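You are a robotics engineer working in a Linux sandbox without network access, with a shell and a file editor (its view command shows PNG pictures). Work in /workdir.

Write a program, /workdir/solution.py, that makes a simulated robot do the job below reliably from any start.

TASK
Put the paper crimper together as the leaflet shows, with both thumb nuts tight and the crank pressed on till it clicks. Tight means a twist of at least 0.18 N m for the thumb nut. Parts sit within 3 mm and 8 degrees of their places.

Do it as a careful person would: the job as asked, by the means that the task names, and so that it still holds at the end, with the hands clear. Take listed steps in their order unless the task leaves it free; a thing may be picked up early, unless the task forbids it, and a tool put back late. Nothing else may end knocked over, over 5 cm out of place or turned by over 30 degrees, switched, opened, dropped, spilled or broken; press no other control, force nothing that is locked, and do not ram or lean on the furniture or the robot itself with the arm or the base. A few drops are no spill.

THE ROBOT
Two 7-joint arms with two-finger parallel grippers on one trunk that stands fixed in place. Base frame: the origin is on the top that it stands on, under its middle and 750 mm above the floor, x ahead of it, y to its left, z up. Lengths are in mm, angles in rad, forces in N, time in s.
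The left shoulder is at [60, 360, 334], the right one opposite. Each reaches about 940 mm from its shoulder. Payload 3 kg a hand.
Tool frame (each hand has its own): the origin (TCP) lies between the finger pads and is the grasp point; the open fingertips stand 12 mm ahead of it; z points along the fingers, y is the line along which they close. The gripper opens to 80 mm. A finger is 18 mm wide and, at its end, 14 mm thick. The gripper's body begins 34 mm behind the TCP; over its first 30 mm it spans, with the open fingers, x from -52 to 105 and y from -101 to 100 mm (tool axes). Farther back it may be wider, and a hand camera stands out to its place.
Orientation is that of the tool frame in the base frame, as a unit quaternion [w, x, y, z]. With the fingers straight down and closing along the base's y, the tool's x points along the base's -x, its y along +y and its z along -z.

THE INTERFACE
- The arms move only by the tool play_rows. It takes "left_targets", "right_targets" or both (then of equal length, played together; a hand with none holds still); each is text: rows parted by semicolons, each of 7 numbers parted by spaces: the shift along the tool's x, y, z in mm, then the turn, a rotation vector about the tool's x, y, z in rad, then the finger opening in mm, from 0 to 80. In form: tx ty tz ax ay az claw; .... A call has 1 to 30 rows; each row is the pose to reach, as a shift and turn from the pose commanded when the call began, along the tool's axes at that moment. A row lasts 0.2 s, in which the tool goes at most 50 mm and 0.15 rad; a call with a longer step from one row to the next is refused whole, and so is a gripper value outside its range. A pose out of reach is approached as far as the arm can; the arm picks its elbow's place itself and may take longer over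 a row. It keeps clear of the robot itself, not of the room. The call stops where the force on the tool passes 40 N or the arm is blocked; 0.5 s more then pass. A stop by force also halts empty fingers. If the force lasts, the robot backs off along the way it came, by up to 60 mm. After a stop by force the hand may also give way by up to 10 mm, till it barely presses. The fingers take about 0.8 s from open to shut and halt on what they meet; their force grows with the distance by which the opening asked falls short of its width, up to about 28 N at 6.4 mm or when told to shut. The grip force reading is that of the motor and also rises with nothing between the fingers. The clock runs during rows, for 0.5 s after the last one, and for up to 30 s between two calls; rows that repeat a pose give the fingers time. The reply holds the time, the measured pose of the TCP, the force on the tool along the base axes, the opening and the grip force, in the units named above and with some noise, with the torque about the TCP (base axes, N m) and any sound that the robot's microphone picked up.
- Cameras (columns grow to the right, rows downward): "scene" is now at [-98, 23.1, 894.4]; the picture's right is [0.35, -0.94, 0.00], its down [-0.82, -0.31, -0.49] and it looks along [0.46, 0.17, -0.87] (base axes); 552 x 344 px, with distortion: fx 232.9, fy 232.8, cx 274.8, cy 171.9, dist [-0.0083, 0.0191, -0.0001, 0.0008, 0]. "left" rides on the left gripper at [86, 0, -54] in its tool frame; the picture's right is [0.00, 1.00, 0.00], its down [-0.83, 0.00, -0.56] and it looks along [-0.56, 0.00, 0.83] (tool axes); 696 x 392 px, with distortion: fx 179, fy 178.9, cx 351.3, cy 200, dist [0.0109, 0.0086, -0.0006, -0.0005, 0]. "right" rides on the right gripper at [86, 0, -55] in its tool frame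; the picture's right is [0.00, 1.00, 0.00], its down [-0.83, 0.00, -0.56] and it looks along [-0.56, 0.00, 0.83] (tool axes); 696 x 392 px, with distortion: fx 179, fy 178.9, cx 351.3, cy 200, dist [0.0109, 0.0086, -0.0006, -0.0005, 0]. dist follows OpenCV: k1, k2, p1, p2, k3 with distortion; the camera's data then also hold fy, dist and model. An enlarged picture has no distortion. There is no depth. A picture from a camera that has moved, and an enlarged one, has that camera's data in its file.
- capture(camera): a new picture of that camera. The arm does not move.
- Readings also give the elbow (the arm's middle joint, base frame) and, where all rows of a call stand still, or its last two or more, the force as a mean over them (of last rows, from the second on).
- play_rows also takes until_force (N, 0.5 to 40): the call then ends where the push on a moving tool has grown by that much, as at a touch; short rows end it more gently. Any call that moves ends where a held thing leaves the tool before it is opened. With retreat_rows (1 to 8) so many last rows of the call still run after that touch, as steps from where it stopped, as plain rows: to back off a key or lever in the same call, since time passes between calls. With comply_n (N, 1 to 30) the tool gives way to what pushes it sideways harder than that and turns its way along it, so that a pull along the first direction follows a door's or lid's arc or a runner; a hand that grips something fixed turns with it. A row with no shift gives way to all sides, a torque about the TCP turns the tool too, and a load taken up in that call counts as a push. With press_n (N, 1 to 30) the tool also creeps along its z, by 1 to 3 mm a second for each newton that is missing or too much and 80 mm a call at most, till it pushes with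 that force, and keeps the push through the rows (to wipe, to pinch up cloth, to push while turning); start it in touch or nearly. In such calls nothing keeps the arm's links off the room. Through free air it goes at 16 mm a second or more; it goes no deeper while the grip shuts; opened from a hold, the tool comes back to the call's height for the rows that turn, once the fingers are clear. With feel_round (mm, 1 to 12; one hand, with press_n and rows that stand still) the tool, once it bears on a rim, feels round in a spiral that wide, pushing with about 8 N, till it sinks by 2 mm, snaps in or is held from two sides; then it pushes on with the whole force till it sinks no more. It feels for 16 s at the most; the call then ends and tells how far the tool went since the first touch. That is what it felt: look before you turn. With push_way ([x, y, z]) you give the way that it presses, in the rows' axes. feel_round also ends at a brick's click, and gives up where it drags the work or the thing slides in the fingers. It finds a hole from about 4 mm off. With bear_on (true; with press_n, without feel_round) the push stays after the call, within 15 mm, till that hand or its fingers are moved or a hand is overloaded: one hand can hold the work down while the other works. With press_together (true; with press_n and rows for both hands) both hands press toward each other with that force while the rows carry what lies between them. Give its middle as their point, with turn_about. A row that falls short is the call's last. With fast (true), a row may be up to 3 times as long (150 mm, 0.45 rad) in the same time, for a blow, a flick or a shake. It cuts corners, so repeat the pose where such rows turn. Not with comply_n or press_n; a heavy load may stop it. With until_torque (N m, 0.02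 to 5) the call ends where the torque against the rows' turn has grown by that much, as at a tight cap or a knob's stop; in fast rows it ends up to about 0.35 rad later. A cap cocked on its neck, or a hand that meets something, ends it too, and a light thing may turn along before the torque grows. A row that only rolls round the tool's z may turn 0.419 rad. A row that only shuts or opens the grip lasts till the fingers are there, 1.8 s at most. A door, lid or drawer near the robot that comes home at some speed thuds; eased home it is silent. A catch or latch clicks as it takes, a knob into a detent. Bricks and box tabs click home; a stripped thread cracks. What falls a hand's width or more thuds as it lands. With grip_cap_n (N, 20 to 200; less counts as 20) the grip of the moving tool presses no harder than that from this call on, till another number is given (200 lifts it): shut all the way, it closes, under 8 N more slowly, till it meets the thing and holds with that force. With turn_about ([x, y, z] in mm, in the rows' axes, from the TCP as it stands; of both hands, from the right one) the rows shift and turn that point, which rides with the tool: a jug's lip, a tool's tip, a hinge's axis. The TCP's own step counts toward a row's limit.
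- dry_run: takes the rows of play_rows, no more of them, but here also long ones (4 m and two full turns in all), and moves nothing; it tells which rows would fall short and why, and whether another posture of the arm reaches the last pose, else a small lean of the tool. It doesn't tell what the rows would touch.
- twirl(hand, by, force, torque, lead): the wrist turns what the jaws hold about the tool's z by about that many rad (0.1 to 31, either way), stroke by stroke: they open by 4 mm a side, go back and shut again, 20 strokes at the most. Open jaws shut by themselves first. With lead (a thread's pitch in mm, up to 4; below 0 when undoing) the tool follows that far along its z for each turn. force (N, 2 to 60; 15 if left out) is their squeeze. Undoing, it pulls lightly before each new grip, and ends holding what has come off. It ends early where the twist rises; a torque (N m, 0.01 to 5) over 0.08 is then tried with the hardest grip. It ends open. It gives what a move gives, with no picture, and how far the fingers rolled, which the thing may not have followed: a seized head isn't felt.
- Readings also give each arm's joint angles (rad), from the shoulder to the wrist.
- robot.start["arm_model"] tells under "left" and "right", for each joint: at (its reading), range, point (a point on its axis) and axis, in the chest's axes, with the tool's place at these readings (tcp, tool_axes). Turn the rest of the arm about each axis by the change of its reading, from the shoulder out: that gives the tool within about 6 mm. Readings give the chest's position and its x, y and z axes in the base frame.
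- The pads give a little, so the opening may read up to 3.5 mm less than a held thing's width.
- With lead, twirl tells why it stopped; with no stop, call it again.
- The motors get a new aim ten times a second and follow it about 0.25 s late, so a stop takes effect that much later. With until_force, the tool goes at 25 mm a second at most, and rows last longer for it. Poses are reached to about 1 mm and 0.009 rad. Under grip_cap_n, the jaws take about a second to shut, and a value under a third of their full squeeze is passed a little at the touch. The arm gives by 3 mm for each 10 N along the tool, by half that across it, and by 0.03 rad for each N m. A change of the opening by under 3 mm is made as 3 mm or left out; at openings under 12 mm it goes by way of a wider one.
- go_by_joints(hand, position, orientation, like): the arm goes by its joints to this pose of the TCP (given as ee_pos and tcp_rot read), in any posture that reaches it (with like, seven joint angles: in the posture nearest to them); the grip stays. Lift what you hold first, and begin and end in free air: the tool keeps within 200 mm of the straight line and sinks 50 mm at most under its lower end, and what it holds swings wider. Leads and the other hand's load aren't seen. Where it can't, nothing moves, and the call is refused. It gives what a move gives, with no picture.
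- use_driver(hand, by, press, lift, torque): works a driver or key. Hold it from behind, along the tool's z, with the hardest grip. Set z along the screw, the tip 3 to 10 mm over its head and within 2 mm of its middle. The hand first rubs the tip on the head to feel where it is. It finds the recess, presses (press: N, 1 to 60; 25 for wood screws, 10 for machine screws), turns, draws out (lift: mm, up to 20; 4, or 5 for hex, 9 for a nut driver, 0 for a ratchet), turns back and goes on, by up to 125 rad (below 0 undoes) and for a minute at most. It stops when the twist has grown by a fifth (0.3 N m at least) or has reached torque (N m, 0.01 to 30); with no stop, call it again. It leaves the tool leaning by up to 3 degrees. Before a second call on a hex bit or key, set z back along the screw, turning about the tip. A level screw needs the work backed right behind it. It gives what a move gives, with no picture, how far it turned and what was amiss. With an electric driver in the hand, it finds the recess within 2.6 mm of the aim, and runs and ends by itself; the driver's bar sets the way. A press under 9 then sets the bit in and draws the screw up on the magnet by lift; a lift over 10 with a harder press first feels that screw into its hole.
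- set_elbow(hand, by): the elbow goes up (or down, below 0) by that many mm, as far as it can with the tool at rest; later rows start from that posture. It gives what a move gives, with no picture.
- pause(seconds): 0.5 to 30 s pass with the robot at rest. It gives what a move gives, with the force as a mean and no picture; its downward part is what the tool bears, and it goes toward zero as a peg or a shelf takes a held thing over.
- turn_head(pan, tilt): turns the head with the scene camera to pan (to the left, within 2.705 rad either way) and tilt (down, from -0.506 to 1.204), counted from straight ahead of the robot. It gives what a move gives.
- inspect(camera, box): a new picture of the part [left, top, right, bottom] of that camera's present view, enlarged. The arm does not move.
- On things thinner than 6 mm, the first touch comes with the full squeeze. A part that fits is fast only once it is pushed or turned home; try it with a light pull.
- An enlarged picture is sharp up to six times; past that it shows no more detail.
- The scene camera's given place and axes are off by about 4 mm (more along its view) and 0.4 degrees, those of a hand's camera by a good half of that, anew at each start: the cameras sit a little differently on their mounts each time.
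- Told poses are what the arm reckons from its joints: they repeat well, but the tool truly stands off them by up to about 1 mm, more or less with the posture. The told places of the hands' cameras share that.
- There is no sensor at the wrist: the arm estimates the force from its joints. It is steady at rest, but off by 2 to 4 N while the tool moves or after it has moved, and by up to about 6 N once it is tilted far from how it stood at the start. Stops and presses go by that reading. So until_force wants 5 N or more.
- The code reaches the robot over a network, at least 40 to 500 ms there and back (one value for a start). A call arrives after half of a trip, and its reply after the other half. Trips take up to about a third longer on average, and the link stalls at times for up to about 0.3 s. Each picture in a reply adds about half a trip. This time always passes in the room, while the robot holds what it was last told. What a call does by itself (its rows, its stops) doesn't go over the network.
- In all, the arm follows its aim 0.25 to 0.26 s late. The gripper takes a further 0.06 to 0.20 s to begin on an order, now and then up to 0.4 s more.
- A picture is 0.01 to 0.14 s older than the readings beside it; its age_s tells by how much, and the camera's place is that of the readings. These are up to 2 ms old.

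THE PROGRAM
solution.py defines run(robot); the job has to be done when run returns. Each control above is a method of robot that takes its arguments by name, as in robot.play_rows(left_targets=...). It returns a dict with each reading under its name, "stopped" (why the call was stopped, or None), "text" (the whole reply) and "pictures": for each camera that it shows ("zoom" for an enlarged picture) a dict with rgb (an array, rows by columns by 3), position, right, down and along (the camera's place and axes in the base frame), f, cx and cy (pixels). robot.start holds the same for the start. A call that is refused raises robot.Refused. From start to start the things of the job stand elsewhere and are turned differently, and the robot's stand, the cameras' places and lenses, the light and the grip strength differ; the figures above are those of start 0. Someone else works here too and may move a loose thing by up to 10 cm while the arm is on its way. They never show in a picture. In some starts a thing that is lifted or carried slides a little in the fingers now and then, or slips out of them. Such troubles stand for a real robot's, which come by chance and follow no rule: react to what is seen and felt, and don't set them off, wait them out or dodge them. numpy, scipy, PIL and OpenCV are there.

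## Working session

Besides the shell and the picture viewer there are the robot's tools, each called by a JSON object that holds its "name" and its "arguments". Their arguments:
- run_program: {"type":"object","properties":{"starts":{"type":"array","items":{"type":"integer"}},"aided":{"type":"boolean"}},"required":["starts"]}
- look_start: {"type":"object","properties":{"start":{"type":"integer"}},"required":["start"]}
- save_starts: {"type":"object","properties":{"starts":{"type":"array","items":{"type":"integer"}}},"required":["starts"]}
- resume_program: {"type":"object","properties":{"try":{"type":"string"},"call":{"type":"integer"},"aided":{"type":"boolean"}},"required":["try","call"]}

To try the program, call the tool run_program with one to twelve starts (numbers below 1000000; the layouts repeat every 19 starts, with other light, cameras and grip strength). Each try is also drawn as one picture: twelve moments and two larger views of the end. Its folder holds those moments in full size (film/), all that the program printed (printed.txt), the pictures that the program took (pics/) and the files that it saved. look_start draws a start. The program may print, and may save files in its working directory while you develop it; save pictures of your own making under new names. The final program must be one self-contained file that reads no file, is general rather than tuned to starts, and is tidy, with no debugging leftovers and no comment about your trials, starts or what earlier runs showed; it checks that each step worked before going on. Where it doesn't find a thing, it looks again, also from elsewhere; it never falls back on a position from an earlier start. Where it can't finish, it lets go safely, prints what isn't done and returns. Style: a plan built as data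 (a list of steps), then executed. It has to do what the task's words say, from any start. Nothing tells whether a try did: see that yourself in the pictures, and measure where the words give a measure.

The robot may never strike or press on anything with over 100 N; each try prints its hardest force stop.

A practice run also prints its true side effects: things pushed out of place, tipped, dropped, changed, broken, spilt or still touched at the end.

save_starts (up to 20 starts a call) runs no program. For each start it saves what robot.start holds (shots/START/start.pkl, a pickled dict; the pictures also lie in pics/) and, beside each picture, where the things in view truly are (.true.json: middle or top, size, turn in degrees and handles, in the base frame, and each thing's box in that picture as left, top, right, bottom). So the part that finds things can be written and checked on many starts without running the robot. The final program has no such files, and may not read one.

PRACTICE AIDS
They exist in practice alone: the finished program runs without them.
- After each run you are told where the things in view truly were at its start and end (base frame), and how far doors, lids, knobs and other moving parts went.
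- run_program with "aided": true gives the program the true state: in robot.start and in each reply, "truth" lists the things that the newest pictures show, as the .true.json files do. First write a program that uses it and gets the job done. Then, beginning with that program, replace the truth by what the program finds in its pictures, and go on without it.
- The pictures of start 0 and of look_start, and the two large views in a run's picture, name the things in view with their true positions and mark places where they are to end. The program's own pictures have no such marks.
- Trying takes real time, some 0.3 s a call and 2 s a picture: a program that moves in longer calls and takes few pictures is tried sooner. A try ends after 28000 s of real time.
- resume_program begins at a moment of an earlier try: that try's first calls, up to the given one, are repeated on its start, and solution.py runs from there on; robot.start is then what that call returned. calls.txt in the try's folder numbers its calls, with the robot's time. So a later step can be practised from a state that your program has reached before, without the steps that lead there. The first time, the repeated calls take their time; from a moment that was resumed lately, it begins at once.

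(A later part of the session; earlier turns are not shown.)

```bash
cd /workdir && cat src/50_arm.py src/60_plan.py
```

```text
# ---------------------------------------------------------------- the robot

class Setback(Exception):
    """Something went wrong that a new look and a new attempt may mend."""


class Link:
    """The robot's controls and its newest readings."""

    def __init__(self, robot):
        self.robot, self.readings, self.sounds = robot, robot.start, []

    def call(self, control, **arguments):
        try:
            reply = getattr(self.robot, control)(**arguments)
        except self.robot.Refused as refusal:
            raise Setback(f'{control} was refused: {refusal}') from None
        if 'left_ee_pos' in reply:
            self.readings = reply
        self.sounds += [text for text in reply['text'].splitlines() if text.startswith('heard')]
        return reply


class Camera:
    def __init__(self, link, name):
        picture = link.readings['pictures'][name]
        self.link, self.name = link, name
        self.f, self.centre = picture['f'], np.array([picture['cx'], picture['cy']])
        self.size = np.array(picture['rgb'].shape[1::-1])
        self.offset, self.mount_error = np.zeros(3), np.eye(4)

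    def enlarge(self, place, points, margin):
        """A view that frames the points, with the camera at that place."""
        local = carry(inv(place), points)
        depth = np.maximum(local[:, 2:], 10)
        pixels = self.f * local[:, :2] / depth + self.centre
        spare = margin * self.f / depth.mean()
        low, high = pixels.min(0) - spare, pixels.max(0) + spare
        half = self.size / 2 * np.clip(((high - low) / self.size).max(), 1 / 6, 1)
        middle = np.clip((low + high) / 2, half, self.size - half)
        box = [int(round(edge)) for edge in (*(middle - half), *(middle + half))]
        reply = self.link.call('inspect', camera=self.name, box=box)
        return View(reply['pictures']['zoom'], self.offset, self.mount_error)


JOINT_MARGINS = np.array([0.5, 0.4, 0.5, 0.25, 0.5, 0.4, 0.6])


class Chain:
    """Kinematics of one arm, for many postures at once."""

    def __init__(self, start, side):
        model = start['arm_model'][side]
        chest = pose(start['chest position'], np.array(start['chest axes']).T)
        self.at = np.array(model['at'])
        self.low, self.high = np.array(model['range']).T
        self.points = carry(chest, model['point'])
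        axes = np.array(model['axis']) @ chest[:3, :3].T
        self.axes = axes / norm(axes, axis=1)[:, None]
        self.skews = np.array([np.cross(np.eye(3), axis) for axis in self.axes])
        tool = Rotation.from_matrix(np.array(model['tool_axes']).T).as_matrix()
        self.tool = chest @ pose(model['tcp'], tool)

    def forward(self, q):
        """Tool poses, and a point on each joint's axis and that axis."""
        T = np.tile(np.eye(4), (len(q), 1, 1))
        points, axes = np.empty((2, len(q), 7, 3))
        for i, skew in enumerate(self.skews):
            R = T[:, :3, :3]
            points[:, i], axes[:, i] = R @ self.points[i] + T[:, :3, 3], R @ self.axes[i]
            angle = (q[:, i] - self.at[i])[:, None, None]
            R = R @ (np.eye(3) + np.sin(angle) * skew + (1 - np.cos(angle)) * (skew @ skew))
            T[:, :3, :3], T[:, :3, 3] = R, points[:, i] - R @ self.points[i]
        return T @ self.tool, points, axes

    def solve(self, goals, q, rounds=45):
        """Postures near q that reach the goals, and what share of the margins they keep (or -1)."""
        middle, half = (self.low + self.high) / 2, (self.high - self.low) / 2
        for left in range(rounds, 0, -1):
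            T, points, axes = self.forward(q)
            turns = Rotation.from_matrix(goals[:, :3, :3] @ T[:, :3, :3].transpose(0, 2, 1))
            error = np.c_[(goals - T)[:, :3, 3] / 300, turns.as_rotvec()]
            Jt = np.concatenate([np.cross(axes, T[:, None, :3, 3] - points) / 300, axes], 2)
            J = Jt.transpose(0, 2, 1)
            u = (q - middle) / half
            ease = -0.25 * (left > 6) * (u ** 5 + u * [0, 0, 0.5, 0, 0, 0, 0])
            rest = error[..., None] - J @ ease[..., None]
            step = ease + (Jt @ np.linalg.solve(J @ Jt + 1e-3 * np.eye(6), rest))[..., 0]
            step *= 0.4 / np.maximum(np.abs(step).max(1, keepdims=True), 0.4)
            q = np.clip(q + step, self.low, self.high)
        room = (np.minimum(q - self.low, self.high - q) / JOINT_MARGINS).min(1)
        return q, np.where(np.abs(error).max(1) < 0.004, room, -1.0)


def rows_text(rows):
    return ';'.join(' '.join(f'{value:.4f}' for value in row) for row in rows)


class Arm:
    """One arm, its hand's camera, and the thing that it holds (`load`, at `hold` in the tool frame).

    Rows count from the pose last commanded, so that pose is kept in `aim`.
    """

    def __init__(self, link, side):
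        self.link, self.side = link, side
        self.chain, self.camera = Chain(link.readings, side), Camera(link, side)
        self.mount = inv(self.tool) @ camera_pose(link.readings['pictures'][side])
        self.aim, self.opening = self.tool, 80
        self.load = self.hold = self.taken_from = None

    def read(self, name):
        return self.link.readings[f'{self.side}_{name}']

    @property
    def tool(self):
        w, *xyz = self.read('tcp_rot')
        return pose(self.read('ee_pos') + self.camera.offset,
                    Rotation.from_quat([*xyz, w]).as_matrix())

    @property
    def posture(self):
        return np.array(self.read('joint angles'))

    @property
    def parked(self):
        return np.abs(self.posture - PARKED).max() < 0.35

    def settle(self, reply, aim):
        """Takes in a move's reply; tells whether the move ran to its end."""
        complete = not reply['stopped'] and 'out of reach' not in reply['text']
        lag = untwist(inv(self.tool) @ aim)
        most = np.repeat([0.7, 0.006], 3) * (1 if norm(self.read('ft_force')) < 6 else 10)
        self.aim = self.tool @ twist(np.clip(lag, -most, most) * complete)
        if self.load:
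            self.load.pose = self.tool @ self.hold
            if self.read('width') < 4:
                lost, self.load = self.load, None
                raise Setback(f'the {lost.kind} is no longer in the hand')
        return complete

    def play(self, rows, **options):
        reply = self.link.call('play_rows', **{f'{self.side}_targets': rows_text(rows)}, **options)
        self.opening = rows[-1][6]
        complete = self.settle(reply, self.aim @ twist(np.array(rows[-1][:6])))
        if 'press_n' in options:
            self.aim = self.tool
        return complete

    def move(self, goal, step=45, **options):
        """Goes straight to the goal, by so many mm a row; tells whether it got there."""
        while True:
            way = untwist(inv(self.aim) @ goal)
            if abs(way[5]) > 0.3 and norm(way[:3]) < 1 and norm(way[3:5]) < 0.01:
                return self.roll(way[5], **options)
            count = max(1, int(np.ceil(max(norm(way[:3]) / step, norm(way[3:]) / 0.14))))
            rows = [[*way * k / count, self.opening] for k in range(1, min(count, 30) + 1)]
            if not self.play(rows, **options):
                return False
            if count <= 30:
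                return True

    def can_move(self, goal):
        rows = rows_text([[*untwist(inv(self.aim) @ goal), self.opening]])
        reply = self.link.call('dry_run', **{f'{self.side}_targets': rows})
        return 'would fall short' not in reply['text']

    def roll(self, angle, advance=0.0, **options):
        """Turns about the tool's z and advances along it."""
        count = int(np.ceil(abs(angle) / 0.41))
        return self.play([[0, 0, advance * k / count, 0, 0, angle * k / count, self.opening]
                          for k in range(1, count + 1)], **options)

    def set_fingers(self, opening):
        self.play([[0, 0, 0, 0, 0, 0, opening]] * 2)
        return self.read('width')

    def go(self, posture, goal=None):
        """Goes by the joints to a posture, and tells whether it got there.

        The goal, if given, is the tool's exact pose in that posture.
        """
        goal = self.chain.forward(np.array([posture]))[0][0] if goal is None else goal
        *xyz, w = Rotation.from_matrix(goal[:3, :3]).as_quat().tolist()
        try:
            reply = self.link.call('go_by_joints', hand=self.side, like=list(map(float, posture)),
                                   position=(goal[:3, 3] - self.camera.offset).tolist(),
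                                   orientation=[w, *xyz])
        except Setback:
            return self.glide(posture) and self.move(goal)
        if not self.settle(reply, goal):
            raise Setback(f'the {self.side} arm was stopped on its way')
        return True

    def glide(self, posture):
        """Takes the tool along the same way in rows, which may pass nearer to the other arm."""
        count = int(np.abs(posture - self.posture).sum() / 0.01) + 2
        poses = self.chain.forward(np.linspace(self.posture, posture, count))[0]
        poses = shift(*self.camera.offset) @ poses
        steps = np.array([untwist(inv(a) @ b) for a, b in zip(poses, poses[1:])])
        rows_on = np.maximum(norm(steps[:, :3], axis=1) / 32, norm(steps[:, 3:], axis=1) / 0.11).cumsum()
        marks = poses[1:][np.diff(rows_on.astype(int), append=-1) != 0]
        for leg in np.array_split(marks, len(marks) // 16 + 1):
            if not self.play([[*untwist(inv(self.aim) @ T), self.opening] for T in leg]):
                return False
        return True

    def look(self, points, margin):
        view = self.camera.enlarge(self.tool @ self.mount, points, margin)
        view.screens = [(finger_shape(round(self.read('width'), 1)), self.tool)]
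        view.screens += [tuple(self.load)] if self.load else []
        return view


def folded(swing, roll=0.0):
    """A posture with the hand high up and near the shoulder."""
    return np.array([swing, -0.6, 0, 2.42, 0, 1.32, roll])


PARKED = np.array([-2.55, -0.2, 0, 2.15, 0, 1.6, 0])


# ---------------------------------------------------------------- choosing ways for the arms

Way = namedtuple('Way', 'cost index goal posture')
NO_WAY = Way(np.inf, None, None, None)
FLOOR_GAP = 1.0


def balls(points, radius):
    return np.c_[points, np.broadcast_to(radius, len(points))]


def limb_balls(chain, postures):
    """Balls that fill the arm from the elbow to the hand, for each posture."""
    tools, joints, _ = chain.forward(postures)
    elbow, wrist = joints[:, 3], joints[:, 4]
    stem = [tools[:, :3, 3] - back * tools[:, :3, 2] for back in (140, 190, 240)]
    centres = [elbow + (wrist - elbow) * share for share in (0, 0.25, 0.5, 0.75, 1)] + stem
    radii = np.tile([70, 62, 58, 55, 62, 50, 50, 50], (len(postures), 1))
    return np.dstack([np.stack(centres, 1), radii])


def thing_balls(thing):
    if thing.kind in SLABS:
        return balls(thing.skin[thing.shape.skin[:, 2] > SLABS[thing.kind][2] + 1], 0)
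    if thing.kind != 'leaflet':
        return balls(thing.skin, 0)
    # What stands behind the leaflet's line is not surveyed, so that line is kept as a wall.
    wall = [(x, 56, z) for x in span(-620, 620, 22) for z in span(0, 200, 22) if abs(x) > 210]
    return np.vstack([balls(thing.skin, 3), balls(carry(upright(thing.pose), wall), 10)])


class Room:
    """What an arm has to keep clear of: the things, the robot's columns and the parked arm."""

    def __init__(self, arm, other, things, shunned):
        self.arm, self.things, self.shunned = arm, things, shunned
        foot = arm.chain.points[0] * [1, 1, 0]
        self.own_column = balls([foot + z * UP for z in span(0, 334, 25)], 96)
        self.balls = np.vstack([
            balls([(0, 0, z) for z in span(0, 850, 30)], 65), self.own_column * [1, -1, 1, 1],
            balls([other.chain.points[0] * [1, 1, 0] + z * UP for z in span(320, 620, 50)], 106),
            limb_balls(other.chain, PARKED[None])[0] + [0, 0, 0, 30],
            *map(thing_balls, things)])

    def floor_gap(self, points):
        low = points[points[:, 2] < points[:, 2].min() + PLATE_TOP]
        return (low[:, 2] - floor_height(self.things, low, grow=1.5)).min()

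    def bulk_gap(self, shape, T):
        """The least distance from a shape's boxes and rods to anything but the floor."""
        every = np.vstack([self.balls, self.own_column])
        near = every[norm(every[:, :3] - carry(T, shape.middle), axis=1) - every[:, 3]
                     < shape.radius + 20]
        local, gap = carry(inv(T), near[:, :3]), 20.0
        beyond = [np.maximum(box[0::2] - local, local - box[1::2]) for box in shape.boxes]
        beyond += [np.c_[norm(local[:, :2] - (x, y), axis=1) - radius,
                         np.maximum(foot - local[:, 2], local[:, 2] - top)]
                   for x, y, radius, foot, top in shape.rods]
        for out in beyond:
            distance = norm(np.maximum(out, 0), axis=1) + np.minimum(out.max(1), 0) - near[:, 3]
            gap = distance.min(initial=gap)
        return gap

    def hand_gap(self, T, opening):
        hand = hand_shape(round(opening))
        if self.floor_gap(carry(T, hand.skin)) < FLOOR_GAP - 0.1:
            return -1.0
        return self.bulk_gap(hand, T)

    def load_gap(self, T):
        if not self.arm.load:
            return 20.0
        shape, place = self.arm.load.shape, T @ self.arm.hold
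        return min(self.bulk_gap(shape, place), self.floor_gap(carry(place, shape.skin)))

    def limb_gap(self, posture):
        limb = limb_balls(self.arm.chain, posture[None])[0]
        gaps = cdist(limb[:, :3], self.balls[:, :3]) - limb[:, 3:] - self.balls[:, 3]
        return min(gaps.min(), (limb[:, 2] - limb[:, 3]).min())

    def gaps_along(self, postures, opening):
        """The clearances while the joints turn steadily from posture to posture."""
        steps = np.vstack([np.linspace(a, b, int(np.abs(b - a).max() / 0.08) + 2)
                           for a, b in zip(postures, postures[1:])])
        for T, posture in zip(self.arm.chain.forward(steps)[0], steps):
            yield min(self.hand_gap(T, opening), self.load_gap(T), self.limb_gap(posture))

    def route(self, start, end, opening):
        """The postures to pass on the shortest clear route from one to another, or None."""
        between = np.linspace(start, end, 6)
        lifted = self.arm.chain.forward(between)[0]
        lifted[:, :3, 3] = np.clip(lifted[:, :3, 3] + 60 * UP, [250, -500, 220], [300, 500, 420])
        stops = np.array([(up, folded(q[0], q[6]))
                          for q, up in zip(between, self.arm.chain.solve(lifted, between, 14)[0])])
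        early, late = np.vstack(stops[:3]), np.vstack(stops[3:])
        routes = [[], *([q] for q in (*early, *late)), *product(early, late)]
        routes.sort(key=lambda vias: np.abs(np.diff([start, *vias, end], axis=0)).max(1).sum()
                    + 0.4 * len(vias))
        at_ends = min(min(self.gaps_along([q, q], opening)) for q in (start, end))
        for need in (min(15, at_ends - 1), min(5, at_ends - 3)):
            for vias in routes:
                if all(gap >= need for gap in self.gaps_along([start, *vias, end], opening)):
                    return vias
        return None

    def postures(self, paths, seeds):
        """For each path and seed: the postures along the path and their room to the joints' ends."""
        chain, count = self.arm.chain, len(seeds)
        q, postures, rooms = np.tile(seeds, (len(paths), 1)), [], []
        for goals in np.repeat(paths, count, 0).swapaxes(0, 1):
            q, room = chain.solve(goals, q, 14 if postures else 36)
            postures.append(q)
            rooms.append(room)
        return (np.stack(postures, 1).reshape(len(paths), count, -1, 7),
                np.min(rooms, 0).reshape(len(paths), count))

    def best(self, paths, opening, costs=0.0, seeds=None):
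        """The easiest of the paths. Each lists tool poses, from the innermost to where it is entered."""
        paths = np.array(paths)
        gaps = np.array([self.path_gap(path, opening) for path in paths])
        costs = costs + 0.25 * np.maximum(8 - gaps, 0) + [self.shuns(path[-1]) for path in paths]
        kept = np.flatnonzero(gaps > 0.7)
        if not len(kept):
            return NO_WAY
        if seeds is None:
            out = paths[kept[0], 0, :3, 3] - self.arm.chain.points[0]
            swing = np.arctan2(out[1], out[0]) * self.arm.chain.axes[0, 2]
            seeds = [[swing, 0, 0, 2.2, twisted, 1, roll]
                     for twisted in (0, -1.5, 1.5) for roll in (-2.6, -0.8, 1)]
        postures, rooms = self.postures(paths[kept], seeds)
        entry = postures[:, :, -1]
        costs = (costs[kept, None] + 2.5 * np.maximum(1 - rooms, 0)
                 + np.abs(entry) @ [0, 0, 0.2, 0, 0.1, 0, 0]
                 + 0.04 * np.abs(entry - self.arm.posture).max(2))
        costs[rooms < 0.15] = np.inf
        best = NO_WAY
        for at in zip(*np.unravel_index(costs.argsort(None), costs.shape)):
            if costs[at] >= best.cost:
                break
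            gap = min(map(self.limb_gap, postures[at]))
            cost = costs[at] + 0.05 * max(25 - gap, 0)
            if gap > 3 and cost < best.cost:
                best = Way(cost, kept[at[0]], paths[kept[at[0]], -1], entry[at])
        return best

    def path_gap(self, path, opening):
        gap = self.load_gap(path[-1])
        for T in path:
            gap = gap if gap <= 0 else min(gap, self.hand_gap(T, opening))
        return gap

    def shuns(self, goal):
        """How much a goal is like one that the arm has failed to reach."""
        misses = [inv(T) @ goal for side, T in self.shunned if side == self.arm.side]
        return sum(5 if norm(untwist(miss)[3:]) < 0.35 else 1.5 for miss in misses
                   if norm(carry(miss, [0, 0, -200]) + [0, 0, 200]) < 35)

    def over_floor(self, T, opening, most):
        """The tool pose, raised a little if its fingers would touch the floor."""
        lack = FLOOR_GAP - self.floor_gap(carry(T, hand_shape(round(opening)).skin))
        return shift(z=np.clip(lack, 0, most)) @ T


# ---------------------------------------------------------------- how the parts are held and seated

Grip = namedtuple('Grip', 'tool width cost cant spare', defaults=(0, 3.5))
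Grip.__doc__ = """The tool's pose in the part's frame, and the part's width between the fingers.

With a `cant` the hand comes leaning toward one finger, and the part rights itself between the pads.
The grip still holds when the floor keeps the fingers `spare` mm higher.
"""
Part = namedtuple('Part', 'turns spins grips contact guided seat home phase')
Part.__doc__ = """How a kind of part is handled; the heights are those of its foot over the table.

`turns` leave it looking the same, and it may go on turned by any of `spins`. Coming down, it may
first touch at `contact`, can be let go from `guided` on, and is at rest at `seat`; it counts as
placed under `home`. Its x axis then points `phase` degrees from the base's.
"""


def spins(step):
    return [turn('z', angle) for angle in np.arange(0, 359, step)]


def either_way_up(turns, height):
    return turns + [shift(z=height) @ turn('x', 180) @ T for T in turns]


def grip(point, width, pitch=0, depth=0.0, azimuth=0.0, cant=0, cost=0.0):
    """The tool aims at a point of the part, and its TCP stops `depth` short of it."""
    return Grip(downward(point, azimuth, pitch) @ shift(z=-depth), width,
                cost + (abs(pitch) / 25) ** 0.5 + abs(cant) / 10, cant)


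def floor_depth(slant, radius):
    """How short the TCP must stop of a lying cylinder's axis for the fingers to clear the floor."""
    slant = np.radians(slant)
    return max(PAD_TIP + PAD_HALF * np.tan(slant) - (radius - FLOOR_GAP - 0.3) / np.cos(slant), 0)


def side_grip(point, radius, pitch, azimuth=0.0, cost=0.0):
    """Across a cylinder that lies on its side."""
    return grip(point, 2 * radius, pitch, floor_depth(90 - abs(pitch), radius), azimuth, cost=cost)


def flat_grips(point, width, radius, ups, closings):
    """On two flat faces of a part that lies with one of `ups` up: good for moving it elsewhere."""
    return [Grip(pose(point) @ up @ downward((0, 0, 0), closing, slant)
                 @ shift(z=-floor_depth(abs(slant), radius)), width, 1.5 + abs(slant) / 40, spare=7.5)
            for up, closing, slant in product(ups, closings, (0, 25, -15))]


def crank_grips(pitch, azimuth):
    """On the knob and on the hub of a crank that lies flat; one finger just clears its arm."""
    slant = np.radians(90 - abs(pitch))
    knob = 28 + (PAD_TIP - floor_depth(90 - abs(pitch), 8)) * np.sin(slant) + PAD_HALF * np.cos(slant)
    hub = 17.7 - 5.3 * np.tan(slant) - PAD_HALF / np.cos(slant)
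    return [side_grip((35.2, 0, knob), 8, pitch, azimuth),
            side_grip((0, 0, hub), 9, pitch, azimuth, cost=0.3)]


SIDE_PITCHES = (65, 78, 90, -45, -60, -75)
BETWEEN_TEETH = 90 + TOOTH / 2
FLAT = [turn('x', 90), turn('x', -90)]
ROLLER_GRIPS = ([grip((0, 0, 33), 46, p, min(1 + abs(p) / 5, 6), BETWEEN_TEETH, cant)
                 for p in (0, 18, -18, 27, -27, -36) for cant in (0, 10, -10)]
                + [side_grip((0, 0, 22), 23, p, BETWEEN_TEETH) for p in SIDE_PITCHES])
SLEEVE_GRIPS = ([grip((0, 0, 33 - abs(p) / 8), 18, p) for p in (0, 25, -25)]
                + [side_grip((0, 0, 27), 9, p) for p in SIDE_PITCHES]
                + flat_grips((0, 0, 19.5), 39, 9, [turn('y', 90)], [90]))
BRIDGE_GRIPS = [grip((0, 0, 4), 28, p, 10.5, cant=cant) for p in (0, 15, -15) for cant in (0, 10, -10)]
NUT_GRIPS = [grip((0, 0, 9.5), 27, p, 7.5) for p in (0, 18, -18, 35, -35, *SIDE_PITCHES)]
CRANK_GRIPS = ([grip((0, 0, 24), 18, azimuth=a) for a in (0, 180)]
               + [held_by for p in SIDE_PITCHES for a in (90, -90) for held_by in crank_grips(p, a)]
               + flat_grips((0, 0, 13), 26, 9, FLAT, (0, 180))
               + flat_grips((35.2, 0, 33.2), 29.5, 8, FLAT, (0, 180))
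               + flat_grips((16.5, 0, 22), 51, 8, FLAT, (90, -90)))

PARTS = {
    'idler roller': Part(spins(TOOTH), spins(TOOTH), ROLLER_GRIPS, 35, 27, 16.1, 18.3, 0),
    'drive roller': Part(spins(TOOTH), spins(TOOTH), ROLLER_GRIPS, 52.1, 27, 16.1, 18.3, TOOTH / 2),
    'sleeve': Part(either_way_up(spins(15), 39), spins(15), SLEEVE_GRIPS, 75, 60, 15.5, 17.7, 0),
    'bridge': Part(either_way_up(spins(180), 8), spins(180), BRIDGE_GRIPS, 79.3, 60, 54.5, 56.5, 0),
    'thumb nut': Part(spins(15), spins(15), NUT_GRIPS, 75, 72, 70.7, 72.5, 0),
    'crank': Part(spins(360), spins(TOOTH), CRANK_GRIPS, 79.3, 75.5, 65.3, 77, TOOTH / 2),
}
FINGER_PLAY = 7
CARRY_HEIGHT = 100


def way_to_pick(room, thing, held_by):
    """The way to take a thing with a grip, the tool's pose at the grasp, and the thing's."""
    opening = held_by.width + FINGER_PLAY
    places = [thing.pose @ T for T in PARTS[thing.kind].turns]
    places = [T for T in places if (T @ held_by.tool)[2, 2] < -0.5 and abs((T @ held_by.tool)[2, 1]) < 0.3]
    grasps = [room.over_floor(T @ held_by.tool @ turn('x', held_by.cant), opening, held_by.spare)
              for T in places]
    paths = [[T, shift(z=35) @ T, shift(z=CARRY_HEIGHT) @ T, T @ shift(z=-35), T @ shift(z=-95)]
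             for T in grasps]
    raised = [(G - T @ held_by.tool)[2, 3] for G, T in zip(grasps, places)]
    way = room.best(paths, opening, 0.15 * np.array(raised)) if paths else NO_WAY
    return (way, None, None) if way is NO_WAY else (way, grasps[way.index], places[way.index])


def way_to_seat(room, kind, hold, width, seats):
    """The way to lower a held part onto one of its seats, and the part's pose when it is let go."""
    part, opening, tool = PARTS[kind], width + FINGER_PLAY, inv(hold)
    most, best = part.guided - part.seat, (NO_WAY, None)
    for least in span(0, most, 15) if most > 15 else [0]:
        if best[0].cost < 0.04 * least + 0.5:
            break
        drops = [next((drop for drop in span(least, most, 3)
                       if room.hand_gap(shift(z=drop) @ seat @ tool, opening) > 1.5), most)
                 for seat in seats]
        releases = [shift(z=drop) @ seat for drop, seat in zip(drops, seats)]
        paths = [[T @ tool, T @ tool @ shift(z=-25),
                  *(shift(z=share * (CARRY_HEIGHT - T[2, 3])) @ T @ tool for share in (0.5, 1))]
                 for T in releases]
        way = room.best(paths, opening, 0.04 * np.array(drops))
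        if way.cost < best[0].cost:
            best = way, releases[way.index]
    return best


def resting_places(room, thing, attitudes):
    """Poses of a thing on the freest spots, for each attitude turned every way."""
    spots = np.array([(x, y, 0) for x in span(170, 350, 15) for y in span(-260, 260, 15)])
    spots[:, 2] = floor_height(room.things, spots, -thing.shape.radius - 5)
    spots = spots[(spots[:, 2] == floor_height(room.things, spots, thing.shape.radius + 5))
                  & (spots[:, 2] < PLATE_TOP)]
    freedom = (cdist(spots, room.balls[:, :3]) - room.balls[:, 3]).min(1)
    for _ in range(4):
        spot = spots[freedom.argmax()]
        freedom[norm(spots - spot, axis=1) < 60] = -1
        for R in (spin @ pose(rotation=T[:3, :3]) for T in attitudes for spin in spins(45)):
            foot = np.r_[carry(R, thing.shape.middle)[:2], carry(R, thing.shape.skin)[:, 2].min() - 0.5]
            if room.bulk_gap(thing.shape, pose(spot - foot) @ R) > 5:
                yield pose(spot - foot) @ R


def way_to_look(room, point, rolls, height=100):
    """The way to hover over a point with room for the rolls, in degrees, of the hand."""
    pitches = np.repeat([0, 20, -20], 12)
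    hovers = [downward(point, 30 * k, pitch) @ shift(z=-height) for k, pitch in enumerate(pitches)]
    paths = [[T @ turn('z', roll) for roll in (*rolls[::-1], 0)] for T in hovers]
    return room.best(paths, 70, np.abs(pitches) / 20)
```

```bash
cd /workdir && cat src/70_job.py
```

```text
# ---------------------------------------------------------------- the job

ATTEMPTS = 4
CHANGE_OF_ARM, DETOUR = 0.25, 4.0
NUT_WIDTH, NUT_OPENING, HUB_WIDTH = 27, 36, 18
TOUCH = 10
THREAD_PITCH, NUT_SEAT, STROKE = 1.25, 62.5, 3.8
TIGHT = 0.22
CRANK_TOP, CRANK_PUSHES = 26.0, (33, 38)

Grasp = namedtuple('Grasp', 'cost arm way grip tool place direct')


class Job:
    def __init__(self, robot):
        self.link = Link(robot)
        self.scene = Camera(self.link, 'scene')
        self.arms = {side: Arm(self.link, side) for side in ('left', 'right')}
        self.base, self.loose, self.mounted = None, [], []
        self.shunned = []

    # -------- what is where

    @property
    def things(self):
        return [self.base] * (self.base is not None) + self.loose + self.mounted

    def missing(self):
        kinds = list(INVENTORY)
        for thing in self.things:
            kinds.remove(thing.kind)
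        return kinds

    def mounted_at(self, kind, x):
        return next((t for t in self.mounted if t.kind == kind and abs(t.seat[0, 3] - x) < 20), None)

    def assembly(self):
        """The base, flat on the table, with all that is on it."""
        return Thing('base', upright(shift(z=-self.base.pose[2, 3]) @ self.base.pose),
                     Assembly(self.mounted))

    def place_base(self, T):
        self.base.pose = T
        for thing in self.mounted:
            thing.pose = T @ thing.seat

    def survey(self):
        """Finds the base and all that is loose: with the scene camera, then with the hands'."""
        for arm in self.arms.values():
            self.park(arm)
        self.link.call('turn_head', pan=0.0, tilt=1.15)
        place = camera_pose(self.link.call('capture', camera='scene')['pictures']['scene'])
        patches = [rectangle(x - 110, x + 110, y - 195, y + 195, 0, 2)[:, :3]
                   for x in (200, 380) for y in (320, 30, -260)]
        former = self.base and self.assembly()
        self.base, self.loose = None, []
        try:
            self.take_stock([self.scene.enlarge(place, patch, 15) for patch in patches], former)
            for arm, y in zip(self.arms.values(), (-40, 40)):
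                if self.missing():
                    self.travel(arm, way_to_look(self.room(arm), (260, y, 0), (), height=290))
                    self.take_stock([arm.look(patch, 15) for patch in patches], former)
            if self.base is None:
                raise Setback('the base is not to be seen')
        finally:
            self.base = self.base or former and Thing('base', former.pose)

    def take_stock(self, views, former):
        survey = Survey(views)
        if self.base is None:
            found = survey.find('base', [], like=former)
            if found is None:
                return
            self.base = Thing('base', found.pose)
            way = 1 if former else survey.pinker_end(found.pose)
            self.place_base(found.pose @ turn('z', 0 if way > 0 else 180))
        for thing in self.things:
            survey.cover(thing)
        for kind in self.missing():
            thing = survey.find(kind, self.things)
            if thing:
                self.loose.append(thing)
                survey.cover(thing)

    def calibrate(self, side):
        """Measures, on the bare base, how the hand's camera sits and how far the others are off."""
        arm, base = self.arms[side], self.base
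        way = way_to_look(self.room(arm), base.pose[:3, 3], (75, 150), height=125)
        if not self.travel(arm, way, 70):
            raise Setback(f'the {side} arm does not get to the base')
        arm.camera.mount_error, views = np.eye(4), []
        for roll in (0, 75, 75):
            arm.move(arm.aim @ turn('z', roll))
            views.append(arm.look(base.skin, 14))
        pad_view = arm.look(carry(arm.tool, finger_shape(70).edges[:, :3]), 6)
        pads, pad_view.screens = pad_view.screens[0], []
        surveyed = base.pose
        tries = [(view, Thing('base', shift(z=z) @ surveyed)) for view in views for z in (-4, 0, 4)]
        sightings = [seen.pose for view, seen in tries if locate([view], seen, [])]
        if not sightings:
            raise Setback('the base is not where it was seen')
        rough = pose(np.median(sightings, 0)[:3, 3], sightings[0][:3, :3])
        arm.camera.mount_error, T = fit_mount(views, rough, pad_view, pads)
        if support(views, BASE_CIRCLES, T) < 0.5 or support([pad_view], *pads) < 0.3:
            raise Setback(f'the {side} camera could not be calibrated')
        arm.camera.offset[2] -= T[2, 3]
        arm.aim = shift(z=-T[2, 3]) @ arm.aim
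        base.pose = upright(shift(z=-T[2, 3]) @ T)
        correction = (base.pose - surveyed)[:3, 3] * [1, 1, 0]
        self.scene.offset += correction
        for thing in self.loose:
            thing.pose = pose(correction) @ thing.pose

    def glances(self, arm, points, margin):
        """Two views of the points from well apart; the hand ends where it began."""
        here = arm.aim
        changes = [turn('z', 70), turn('z', -70), turn('z', 45), turn('z', -45),
                   shift(y=55, z=-15), shift(y=-55, z=-15), shift(z=-50)]
        paths = [[here @ twist(untwist(change) / 2), here @ change] for change in changes]
        way = self.room(arm).best(paths, arm.read('width'), np.array([0, 0, 0.6, 0.6, 1, 1, 3]),
                                  seeds=[arm.posture])
        views = []
        if way is not NO_WAY:
            arm.move(way.goal)
            views.append(arm.look(points, margin))
            arm.move(here)
        return views + [arm.look(points, margin)]

    def measure_base(self, arm):
        """Looks at the base from where the hand is, and gives those views."""
        views = self.glances(arm, np.vstack([t.skin for t in [self.base, *self.mounted]]), 6)
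        whole = self.assembly()
        if not locate(views, whole, self.loose):
            raise Setback('the base is not where it was')
        self.place_base(whole.pose)
        return views

    def tip_offset(self, views, x, top):
        """How far the tip of the post or shaft at x stands from where the base's pose puts it."""
        expected = self.base.pose @ shift(x, 0, top)
        T = fit(views, TIP, expected, [1, 1, 0.5, 0.01, 0.01, 0.01], reach=1.5)
        return (T - expected)[:2, 3] * (support(views, TIP, T) > 0.5)

    def hover_near(self, thing, arms):
        """Brings the handiest of the arms over a thing, with its fingers out of the view."""
        for _ in range(ATTEMPTS):
            arm, way = self.easiest(lambda arm: way_to_look(self.room(arm), thing.middle, ()), arms)
            if self.travel(arm, way, 70):
                return arm
        raise Setback(f'no hand gets near the {thing.kind}')

    def examine(self, arm, thing):
        """Measures a thing, and the loose ones that lie next to it, from close by."""
        self.hover_near(thing, [arm])
        near = [t for t in thing.neighbours(self.loose, gap=25) if t.kind not in SLABS]
        views = self.glances(arm, np.vstack([t.skin for t in [thing, *near]]), 20)
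        if not locate(views, thing, self.things):
            raise Setback(f'the {thing.kind} is not where it was seen')
        for other in near:
            locate(views, other, self.things)

    def measure_hold(self, arm):
        """Looks how the load sits in the fingers."""
        thing, axes = arm.load, arm.tool[:3, :3]
        view = arm.look(thing.skin, 10)
        view.screens.pop()
        T = fit([view], *thing, [1, 0.5, 0.3, 0.5, 0.5, 3], axes=axes)
        if norm(carry(T, thing.shape.middle) - thing.middle) > 1.2 or support([view], thing.shape, T) < 0.5:
            slid = [fit([view], thing.shape, shift(z=-slide) @ thing.pose, [4, 0.5, 4, 1, 10, 5],
                        reach=5, axes=axes) for slide in (0, 3, 6, 9)]
            T = max([T, *slid], key=lambda T: support([view], thing.shape, T))
        if support([view], thing.shape, T) < 0.35:
            raise Setback(f'the {thing.kind} does not sit in the fingers as it should')
        thing.pose, arm.hold = T, inv(arm.tool) @ T

    # -------- getting about

    def other(self, arm):
        return next(other for other in self.arms.values() if other is not arm)

    def room(self, arm, but=None):
        return Room(arm, self.other(arm), [t for t in self.things if t is not but], self.shunned)

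    def rise(self, arm, height=CARRY_HEIGHT):
        """Lifts the fingers and their load straight up, to that height at least."""
        points = carry(arm.aim, hand_shape(round(arm.opening)).skin)
        lowest = min(points[:, 2].min(), arm.load.skin[:, 2].min() if arm.load else np.inf)
        if lowest < height - 2:
            arm.move(shift(z=height - lowest) @ arm.aim, step=25)

    def park(self, arm):
        if arm.parked:
            return
        if self.base is None:
            self.rise(arm, 330)
            aside = arm.go(folded(-0.9))
        else:
            aside = self.follow(arm, folded(-0.9))
        if not (aside and arm.go(PARKED)):
            raise Setback(f'the {arm.side} arm cannot be parked')

    def follow(self, arm, posture, goal=None):
        vias = self.room(arm).route(arm.posture, posture, arm.read('width'))
        return vias is not None and all(map(arm.go, vias)) and arm.go(posture, goal)

    def travel(self, arm, way, opening=None):
        """Takes the arm to where a way is entered; a way that it cannot get to is shunned."""
        if way is NO_WAY:
            raise Setback(f'the {arm.side} arm finds no way')
        self.park(self.other(arm))
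        if arm.parked:
            arm.go(folded(-0.6))
        if opening is not None and abs(opening - arm.opening) > 2:
            arm.set_fingers(opening)
        self.shunned.append((arm.side, way.goal))
        arrived = self.follow(arm, way.posture, way.goal)
        if arrived:
            self.shunned.pop()
        return arrived

    def reachable(self, arm, way, goal):
        """Asks the robot itself; a way that it turns down is shunned from then on."""
        if arm.can_move(goal):
            return True
        self.shunned.append((arm.side, way.goal))
        return False

    def easiest(self, find_way, arms=None):
        """The arm whose way is the easier one, and that way; the arm at work is preferred."""
        ways = [(arm, find_way(arm)) for arm in arms or self.arms.values()]
        return min(ways, key=lambda entry: entry[1].cost + CHANGE_OF_ARM * entry[0].parked)

    # -------- handling the parts

    def seats(self, kind, x):
        part, idler = PARTS[kind], self.mounted_at('idler roller', -PIN_X)
        phase = part.phase - (heading(idler.seat) if kind == 'drive roller' and idler else 0)
        return [self.base.pose @ shift(x, 0, part.seat) @ turn('z', phase) @ spin for spin in part.spins]

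    def choose_grasp(self, thing, x):
        """The grasp that suits both the picking and the seating at x best, or None.

        A grasp with which the thing cannot be seated will do for moving it to a better spot.
        """
        rooms = {arm: self.room(arm, but=thing) for arm in self.arms.values()}
        options = [(held_by.cost + CHANGE_OF_ARM * arm.parked, held_by, arm)
                   for held_by, arm in product(PARTS[thing.kind].grips, rooms)]
        choice = None
        for cost, held_by, arm in sorted(options, key=lambda option: option[0]):
            least = choice.cost if choice else np.inf
            if cost + 0.3 > least:
                break
            way, tool, place = way_to_pick(rooms[arm], thing, held_by)
            if cost + way.cost < least:
                seating, _ = way_to_seat(rooms[arm], thing.kind, inv(held_by.tool), held_by.width,
                                         self.seats(thing.kind, x))
                stands = carry(held_by.tool, hand_shape(round(held_by.width)).skin)[:, 2].min() > FLOOR_GAP
                detour = DETOUR * (1 if stands or thing.kind == 'crank' else 1.5)
                cost += way.cost + min(seating.cost, detour)
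                if cost < least:
                    choice = Grasp(cost, arm, way, held_by, tool, place, seating.cost < detour)
        return choice

    def pick(self, thing, x):
        """Takes up a loose thing that is to go on the base at x, and gives the grasp."""
        seen_by = None
        for _ in range(2 * ATTEMPTS):
            grasp = self.choose_grasp(thing, x)
            if grasp is None and seen_by:
                raise Setback(f'no grasp reaches the {thing.kind}')
            arm = grasp.arm if grasp else self.arms['right' if thing.middle[1] > 0 else 'left']
            if arm is not seen_by:
                self.examine(arm, thing)
                seen_by = arm
                continue
            if not self.travel(arm, grasp.way, grasp.grip.width + FINGER_PLAY):
                continue
            views, around = [arm.look(thing.skin, 12)], thing.neighbours(self.things)
            T = fit(views, *thing, [4, 4, 0.1, 0.1, 0.1, 1], around)
            if support(views, thing.shape, T, around) < 0.35 or norm((T - thing.pose)[:3, 3]) > 2:
                seen_by = None
            elif self.reachable(arm, grasp.way, grasp.tool):
                self.take(thing, grasp)
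                return grasp
        raise Setback(f'the {thing.kind} could not be approached')

    def close_in(self, arm, tool, free):
        """Advances along the fingers to a pose; the last mm, from `free` on, by touch."""
        arm.move(tool @ shift(z=-free))
        arm.move(tool, step=4.5, until_force=TOUCH)
        if norm((arm.tool - tool)[:3, 3]) > 2.5:
            raise Setback('the fingers met something on their way')

    def take(self, thing, grasp):
        arm, uncant = grasp.arm, turn('x', -grasp.grip.cant)
        self.close_in(arm, grasp.tool, 55)
        if not -4 < arm.set_fingers(0) - grasp.grip.width < 2.5 + abs(grasp.grip.cant):
            raise Setback(f'the fingers did not close on the {thing.kind}')
        (self.loose if thing.seat is None else self.mounted).remove(thing)
        arm.load, arm.taken_from, thing.seat = thing, grasp.place, None
        self.link.sounds.clear()
        arm.hold = inv(arm.tool @ uncant) @ grasp.place
        arm.hold[1, 3] = inv(grasp.grip.tool)[1, 3]
        arm.move(shift(z=20) @ arm.aim, step=8)
        self.rise(arm)

    def let_go(self, arm, seat=None):
        """Opens the fingers a little and draws them back; the load may drop onto a seat."""
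        thing, arm.load = arm.load, None
        if thing and seat is not None:
            thing.rivals, thing.seat, thing.placed = [inv(seat) @ thing.pose], inv(self.base.pose) @ seat, False
            self.mounted.append(thing)
            thing.pose = seat
        elif thing:
            self.loose.append(thing)
        if arm.opening == 0 and arm.read('width') > 4:
            arm.set_fingers(arm.read('width') + FINGER_PLAY + 2)
        if arm.tool[2, 3] < CARRY_HEIGHT + 20:
            arm.move(arm.aim @ shift(z=-25), step=12)
            self.rise(arm)

    def set_aside(self, arm, x=None):
        """Puts the load on a free spot, if it can on one from which it will go on the base at x."""
        self.rise(arm)
        thing, room = arm.load, self.room(arm)
        standing = [] if thing.kind == 'crank' else [np.eye(4)]
        rests = list(resting_places(room, thing, standing + [arm.taken_from]))
        paths = [[T, T @ shift(z=-25), shift(z=CARRY_HEIGHT) @ T] for T in np.array(rests) @ inv(arm.hold)]
        costs, judged = np.array([lean(rest) / 30 for rest in rests]), set()
        for _ in range(10):
            way = room.best(paths, arm.read('width') + FINGER_PLAY, costs)
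            if way is NO_WAY or x is None or way.index in judged:
                break
            judged.add(way.index)
            then = self.choose_grasp(Thing(thing.kind, rests[way.index]), x)
            costs[way.index] += then.cost if then and then.direct else 20
            if then and then.direct and then.cost < DETOUR:
                break
        if not self.travel(arm, way):
            raise Setback(f'the {thing.kind} cannot be put down')
        rest = paths[way.index][0]
        arm.move(shift(z=25) @ rest, step=15)
        arm.move(shift(z=-1) @ rest, step=2, until_force=TOUCH)
        self.let_go(arm)

    def lower(self, arm, release):
        """Threads the load onto its pin or post; tells whether it went on far enough to let go."""
        part = PARTS[arm.load.kind]

        def down_to(height, **options):
            arm.move(shift(z=height - release[2, 3]) @ release @ inv(arm.hold), **options)
            return arm.load.pose[2, 3] < height + 1.2

        down_to(CARRY_HEIGHT - 5)
        down_to(part.contact + 3, step=20)
        for _ in range(2):
            entry = max(part.contact - 7, release[2, 3])
            free = arm.load.pose[2, 3] < entry + 1.2 or down_to(entry, step=1.2, until_force=TOUCH)
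            if free and down_to(release[2, 3], step=2.5, until_force=TOUCH):
                return True
            if arm.load.pose[2, 3] < part.guided:
                return True
            arm.play([[0, 0, 0, 0, 0, 0, 0]] * 2, press_n=9, push_way=(-UP @ arm.tool[:3, :3]).tolist(),
                     feel_round=1 if arm.load.pose[2, 3] < part.contact - 4 else 2.5)
            if arm.load.pose[2, 3] < part.guided:
                return True
            release = shift(*(arm.load.pose - release)[:2, 3]) @ release
        return False

    def seat(self, arm, x):
        """Puts the load on the base at x; tells whether this grip got it there."""
        kind, width = arm.load.kind, arm.read('width') + 1
        for _ in range(ATTEMPTS):
            way, release = way_to_seat(self.room(arm), kind, arm.hold, width, self.seats(kind, x))
            if way is NO_WAY:
                break
            if not self.travel(arm, way):
                continue
            views = self.measure_base(arm)
            self.measure_hold(arm)
            seat = min(self.seats(kind, x), key=lambda seat: norm((seat - release)[:3, :3]))
            off = self.tip_offset(views, x, PARTS[kind].contact) if self.mounted_at('bridge', 0) else (0, 0)
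            way, release = way_to_seat(self.room(arm), kind, arm.hold, width, [shift(*off) @ seat])
            if way is not NO_WAY and self.reachable(arm, way, release @ inv(arm.hold)):
                if self.lower(arm, release):
                    self.let_go(arm, seat)
                    return True
                self.rise(arm)
        return False

    def in_place(self, arm, thing, x, below=None):
        """Whether a look shows the thing on its pin or post at x, and its foot below a height."""
        thing.placed = False
        if not locate(self.measure_base(arm), thing, self.things):
            self.mounted.remove(thing)
            raise Setback(f'the {thing.kind} is not on the base')
        seat = thing.seat = inv(self.base.pose) @ thing.pose
        if norm(seat[:2, 3] - (x, 0)) < 2 and lean(seat) < 6 and seat[2, 3] < PARTS[thing.kind].home:
            thing.seat, thing.placed = shift(x, 0, seat[2, 3]) @ turn('z', heading(seat)), True
        return thing.placed and (below is None or seat[2, 3] < below)

    def mount(self, kind, x):
        thing = self.mounted_at(kind, x)
        if thing and (thing.placed or self.in_place(self.hover_near(thing, None), thing, x)):
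            return
        thing = thing or min((t for t in self.loose if t.kind == kind), default=None,
                             key=lambda t: lean(t.pose) > 20)
        if thing is None:
            raise Setback(f'no {kind} is to be seen')
        for _ in range(ATTEMPTS):
            grasp = self.pick(thing, x)
            if not (grasp.direct and self.seat(grasp.arm, x)):
                self.set_aside(grasp.arm, x)
            elif self.in_place(grasp.arm, thing, x):
                return
        raise Setback(f'the {kind} does not go on')

    # -------- working on the mounted parts

    def hover_over(self, thing, x, height, opening, azimuths, rolls=()):
        """Brings a hand over a mounted thing, ready to come down to that height on it and to roll.

        Gives the arm and the tool's pose at that height, by a new look.
        """
        def find_way(arm):
            grasps = [thing.pose @ downward((0, 0, height), azimuth) for azimuth in azimuths]
            paths = [[T @ turn('z', roll) for roll in (*rolls[::-1], 0)] + [shift(z=45) @ T] for T in grasps]
            return self.room(arm, but=thing).best(paths, opening)

        for _ in range(ATTEMPTS):
            arm, way = self.easiest(find_way)
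            if not self.travel(arm, way, opening):
                continue
            if not self.in_place(arm, thing, x):
                raise Setback(f'the {thing.kind} is no longer in its place')
            grasp = pose(thing.pose[:3, 3] + height * UP, way.goal[:3, :3])
            if self.reachable(arm, way, grasp):
                return arm, grasp
        raise Setback(f'the {thing.kind} is out of reach')

    def regrip(self, arm, grasp, back):
        """Opens, rolls back by an angle to the grasp, and shuts again."""
        if back:
            arm.set_fingers(NUT_OPENING)
            arm.roll(-back)
        if norm(untwist(inv(arm.aim) @ grasp) * np.repeat([1, 60], 3)) > 0.8:
            arm.move(grasp)
        if arm.set_fingers(0) < NUT_WIDTH - 4:
            raise Setback('the fingers did not close on the thumb nut')

    def twist_felt(self, arm):
        """The twist against tightening, as a mean over two readings."""
        readings = [arm.read('torque')]
        self.link.call('pause', seconds=0.5)
        return -np.mean(readings + [arm.read('torque')], 0) @ arm.tool[:3, 2]

    def tighten(self, x):
        """Screws a nut down in strokes, then turns on in small steps till its twist shows it tight."""
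        self.mount('thumb nut', x)
        nut, height = self.mounted_at('thumb nut', x), 17
        arm, grasp = self.hover_over(nut, x, height, NUT_OPENING,
                                     range(0, 360, 15), np.degrees(span(0, STROKE, 0.55))[1:])
        self.close_in(arm, grasp, 22)
        idle = np.mean([self.twist_felt(arm) for _ in range(2)])
        to_go, rolled, tight, stops = nut.seat[2, 3] - NUT_SEAT, 0.0, False, 0
        for stroke in range(24):
            self.regrip(arm, grasp, rolled)
            advance = np.clip(to_go, 0, THREAD_PITCH * STROKE / (2 * np.pi))
            if stroke == 0:
                arm.roll(STROKE, advance, press_n=6)
            elif stops > (to_go > 2):
                tight, stops = self.turn_tight(arm, idle), 0
            else:
                free = arm.roll(STROKE, advance, until_torque=0.25) and to_go > -1
                stops = 0 if free else stops + 1
            if tight:
                break
            rolled = np.radians((heading(grasp) - heading(arm.tool) + 20) % 360 - 20)
            advance = THREAD_PITCH * rolled / (2 * np.pi)
            grasp, to_go = shift(z=-np.clip(to_go, 0, advance)) @ grasp, to_go - advance
        self.let_go(arm)
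        nut.rivals = [shift(z=up) for up in (4, 8)]
        nut.seat[2, 3] = NUT_SEAT
        if not self.in_place(arm, nut, x, NUT_SEAT + 1.5) or not tight:
            raise Setback('the thumb nut is not down and tight')

    def turn_tight(self, arm, idle):
        """Turns on in small steps; tells whether the nut is tight.

        It is when it holds a high twist, or a lower one while its knurl wedges the fingers apart.
        """
        twists, narrowest = [0.0, 0.0], arm.read('width')
        for _ in range(12):
            arm.roll(0.12)
            twists.append(self.twist_felt(arm) - idle)
            narrowest = min(narrowest, arm.read('width'))
            wedged = arm.read('width') > narrowest + 0.5
            if min(twists[-3:]) > 1.5 * TIGHT or wedged and np.mean(twists[-2:]) > TIGHT:
                return True
        return False

    def press_crank(self):
        """Pushes on the hub with the shut fingers till the crank clicks."""
        self.mount('crank', PIN_X)
        crank, seat = self.mounted_at('crank', PIN_X), PARTS['crank'].seat
        arm, touch = self.hover_over(crank, PIN_X, CRANK_TOP + PAD_TIP, 0, (0, 180))
        for push in CRANK_PUSHES:
            if not self.clicked():
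                arm.move(shift(z=4) @ touch, step=15)
                arm.move(shift(z=seat - crank.seat[2, 3] - 14) @ touch, step=0.8, until_force=push)
        arm.move(shift(z=45) @ touch, step=15)
        crank.rivals = [shift(z=seat - crank.seat[2, 3])]
        if not self.in_place(arm, crank, PIN_X, seat + 1.5) or not self.clicked():
            raise Setback('the crank has not clicked home')

    def clicked(self):
        return any(word in sound for sound in self.link.sounds for word in ('snap', 'click'))

    def aim_crank(self):
        """Turns the crank to where the leaflet shows it."""
        crank, opening = self.mounted_at('crank', PIN_X), HUB_WIDTH + FINGER_PLAY
        for _ in range(ATTEMPTS):
            roll = wrap(heading(crank.seat) - PARTS['crank'].phase)
            if abs(roll) < 3:
                return
            roll = np.clip(roll, -100, 100)
            arm, grasp = self.hover_over(crank, PIN_X, 24, opening, (0, 180), span(0, roll, 30)[1:])
            self.close_in(arm, grasp, 22)
            arm.set_fingers(0)
            arm.move(arm.aim @ turn('z', roll), until_torque=0.6)
            crank.seat = crank.seat @ turn('z', -roll)
            self.place_base(self.base.pose)
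            self.let_go(arm)
            if not self.in_place(arm, crank, PIN_X, PARTS['crank'].seat + 1.5):
                raise Setback('the crank is no longer home')
        raise Setback('the crank does not turn')

    def clear_hands(self):
        for arm in self.arms.values():
            if arm.load:
                self.set_aside(arm)
            self.let_go(arm)
            self.park(arm)

    def persist(self, name, action, arguments):
        """Carries out a step; after a setback it clears the hands, looks again and tries anew."""
        for attempt in range(ATTEMPTS + 1):
            try:
                if attempt:
                    self.clear_hands()
                    self.survey()
                action(self, *arguments)
                return True
            except Setback as setback:
                print(f'{name}: {setback}')
        return False


PLAN = [
    ('find the parts', Job.survey),
    ('calibrate the left camera', Job.calibrate, 'left'),
    ('calibrate the right camera', Job.calibrate, 'right'),
    ('idler roller on the white pin', Job.mount, 'idler roller', -PIN_X),
    ('drive roller on the pink pin', Job.mount, 'drive roller', PIN_X),
    ('first sleeve on its post', Job.mount, 'sleeve', -POST_X),
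    ('second sleeve on its post', Job.mount, 'sleeve', POST_X),
    ('bridge over the posts and shafts', Job.mount, 'bridge', 0.0),
    ('first thumb nut on its post', Job.mount, 'thumb nut', -POST_X),
    ('first thumb nut tight', Job.tighten, -POST_X),
    ('second thumb nut on its post', Job.mount, 'thumb nut', POST_X),
    ('second thumb nut tight', Job.tighten, POST_X),
    ('crank on the drive shaft', Job.mount, 'crank', PIN_X),
    ('crank pressed till it clicks', Job.press_crank),
    ('crank turned as in the leaflet', Job.aim_crank),
    ('hands clear', Job.clear_hands),
]


def run(robot):
    job = Job(robot)
    for number, (name, action, *arguments) in enumerate(PLAN):
        if not job.persist(name, action, arguments):
            try:
                job.clear_hands()
            except Setback as setback:
                print(f'hands clear: {setback}')
            print('Not done:', '; '.join(step[0] for step in PLAN[number:]))
            return
    print('The paper crimper is put together.')
```

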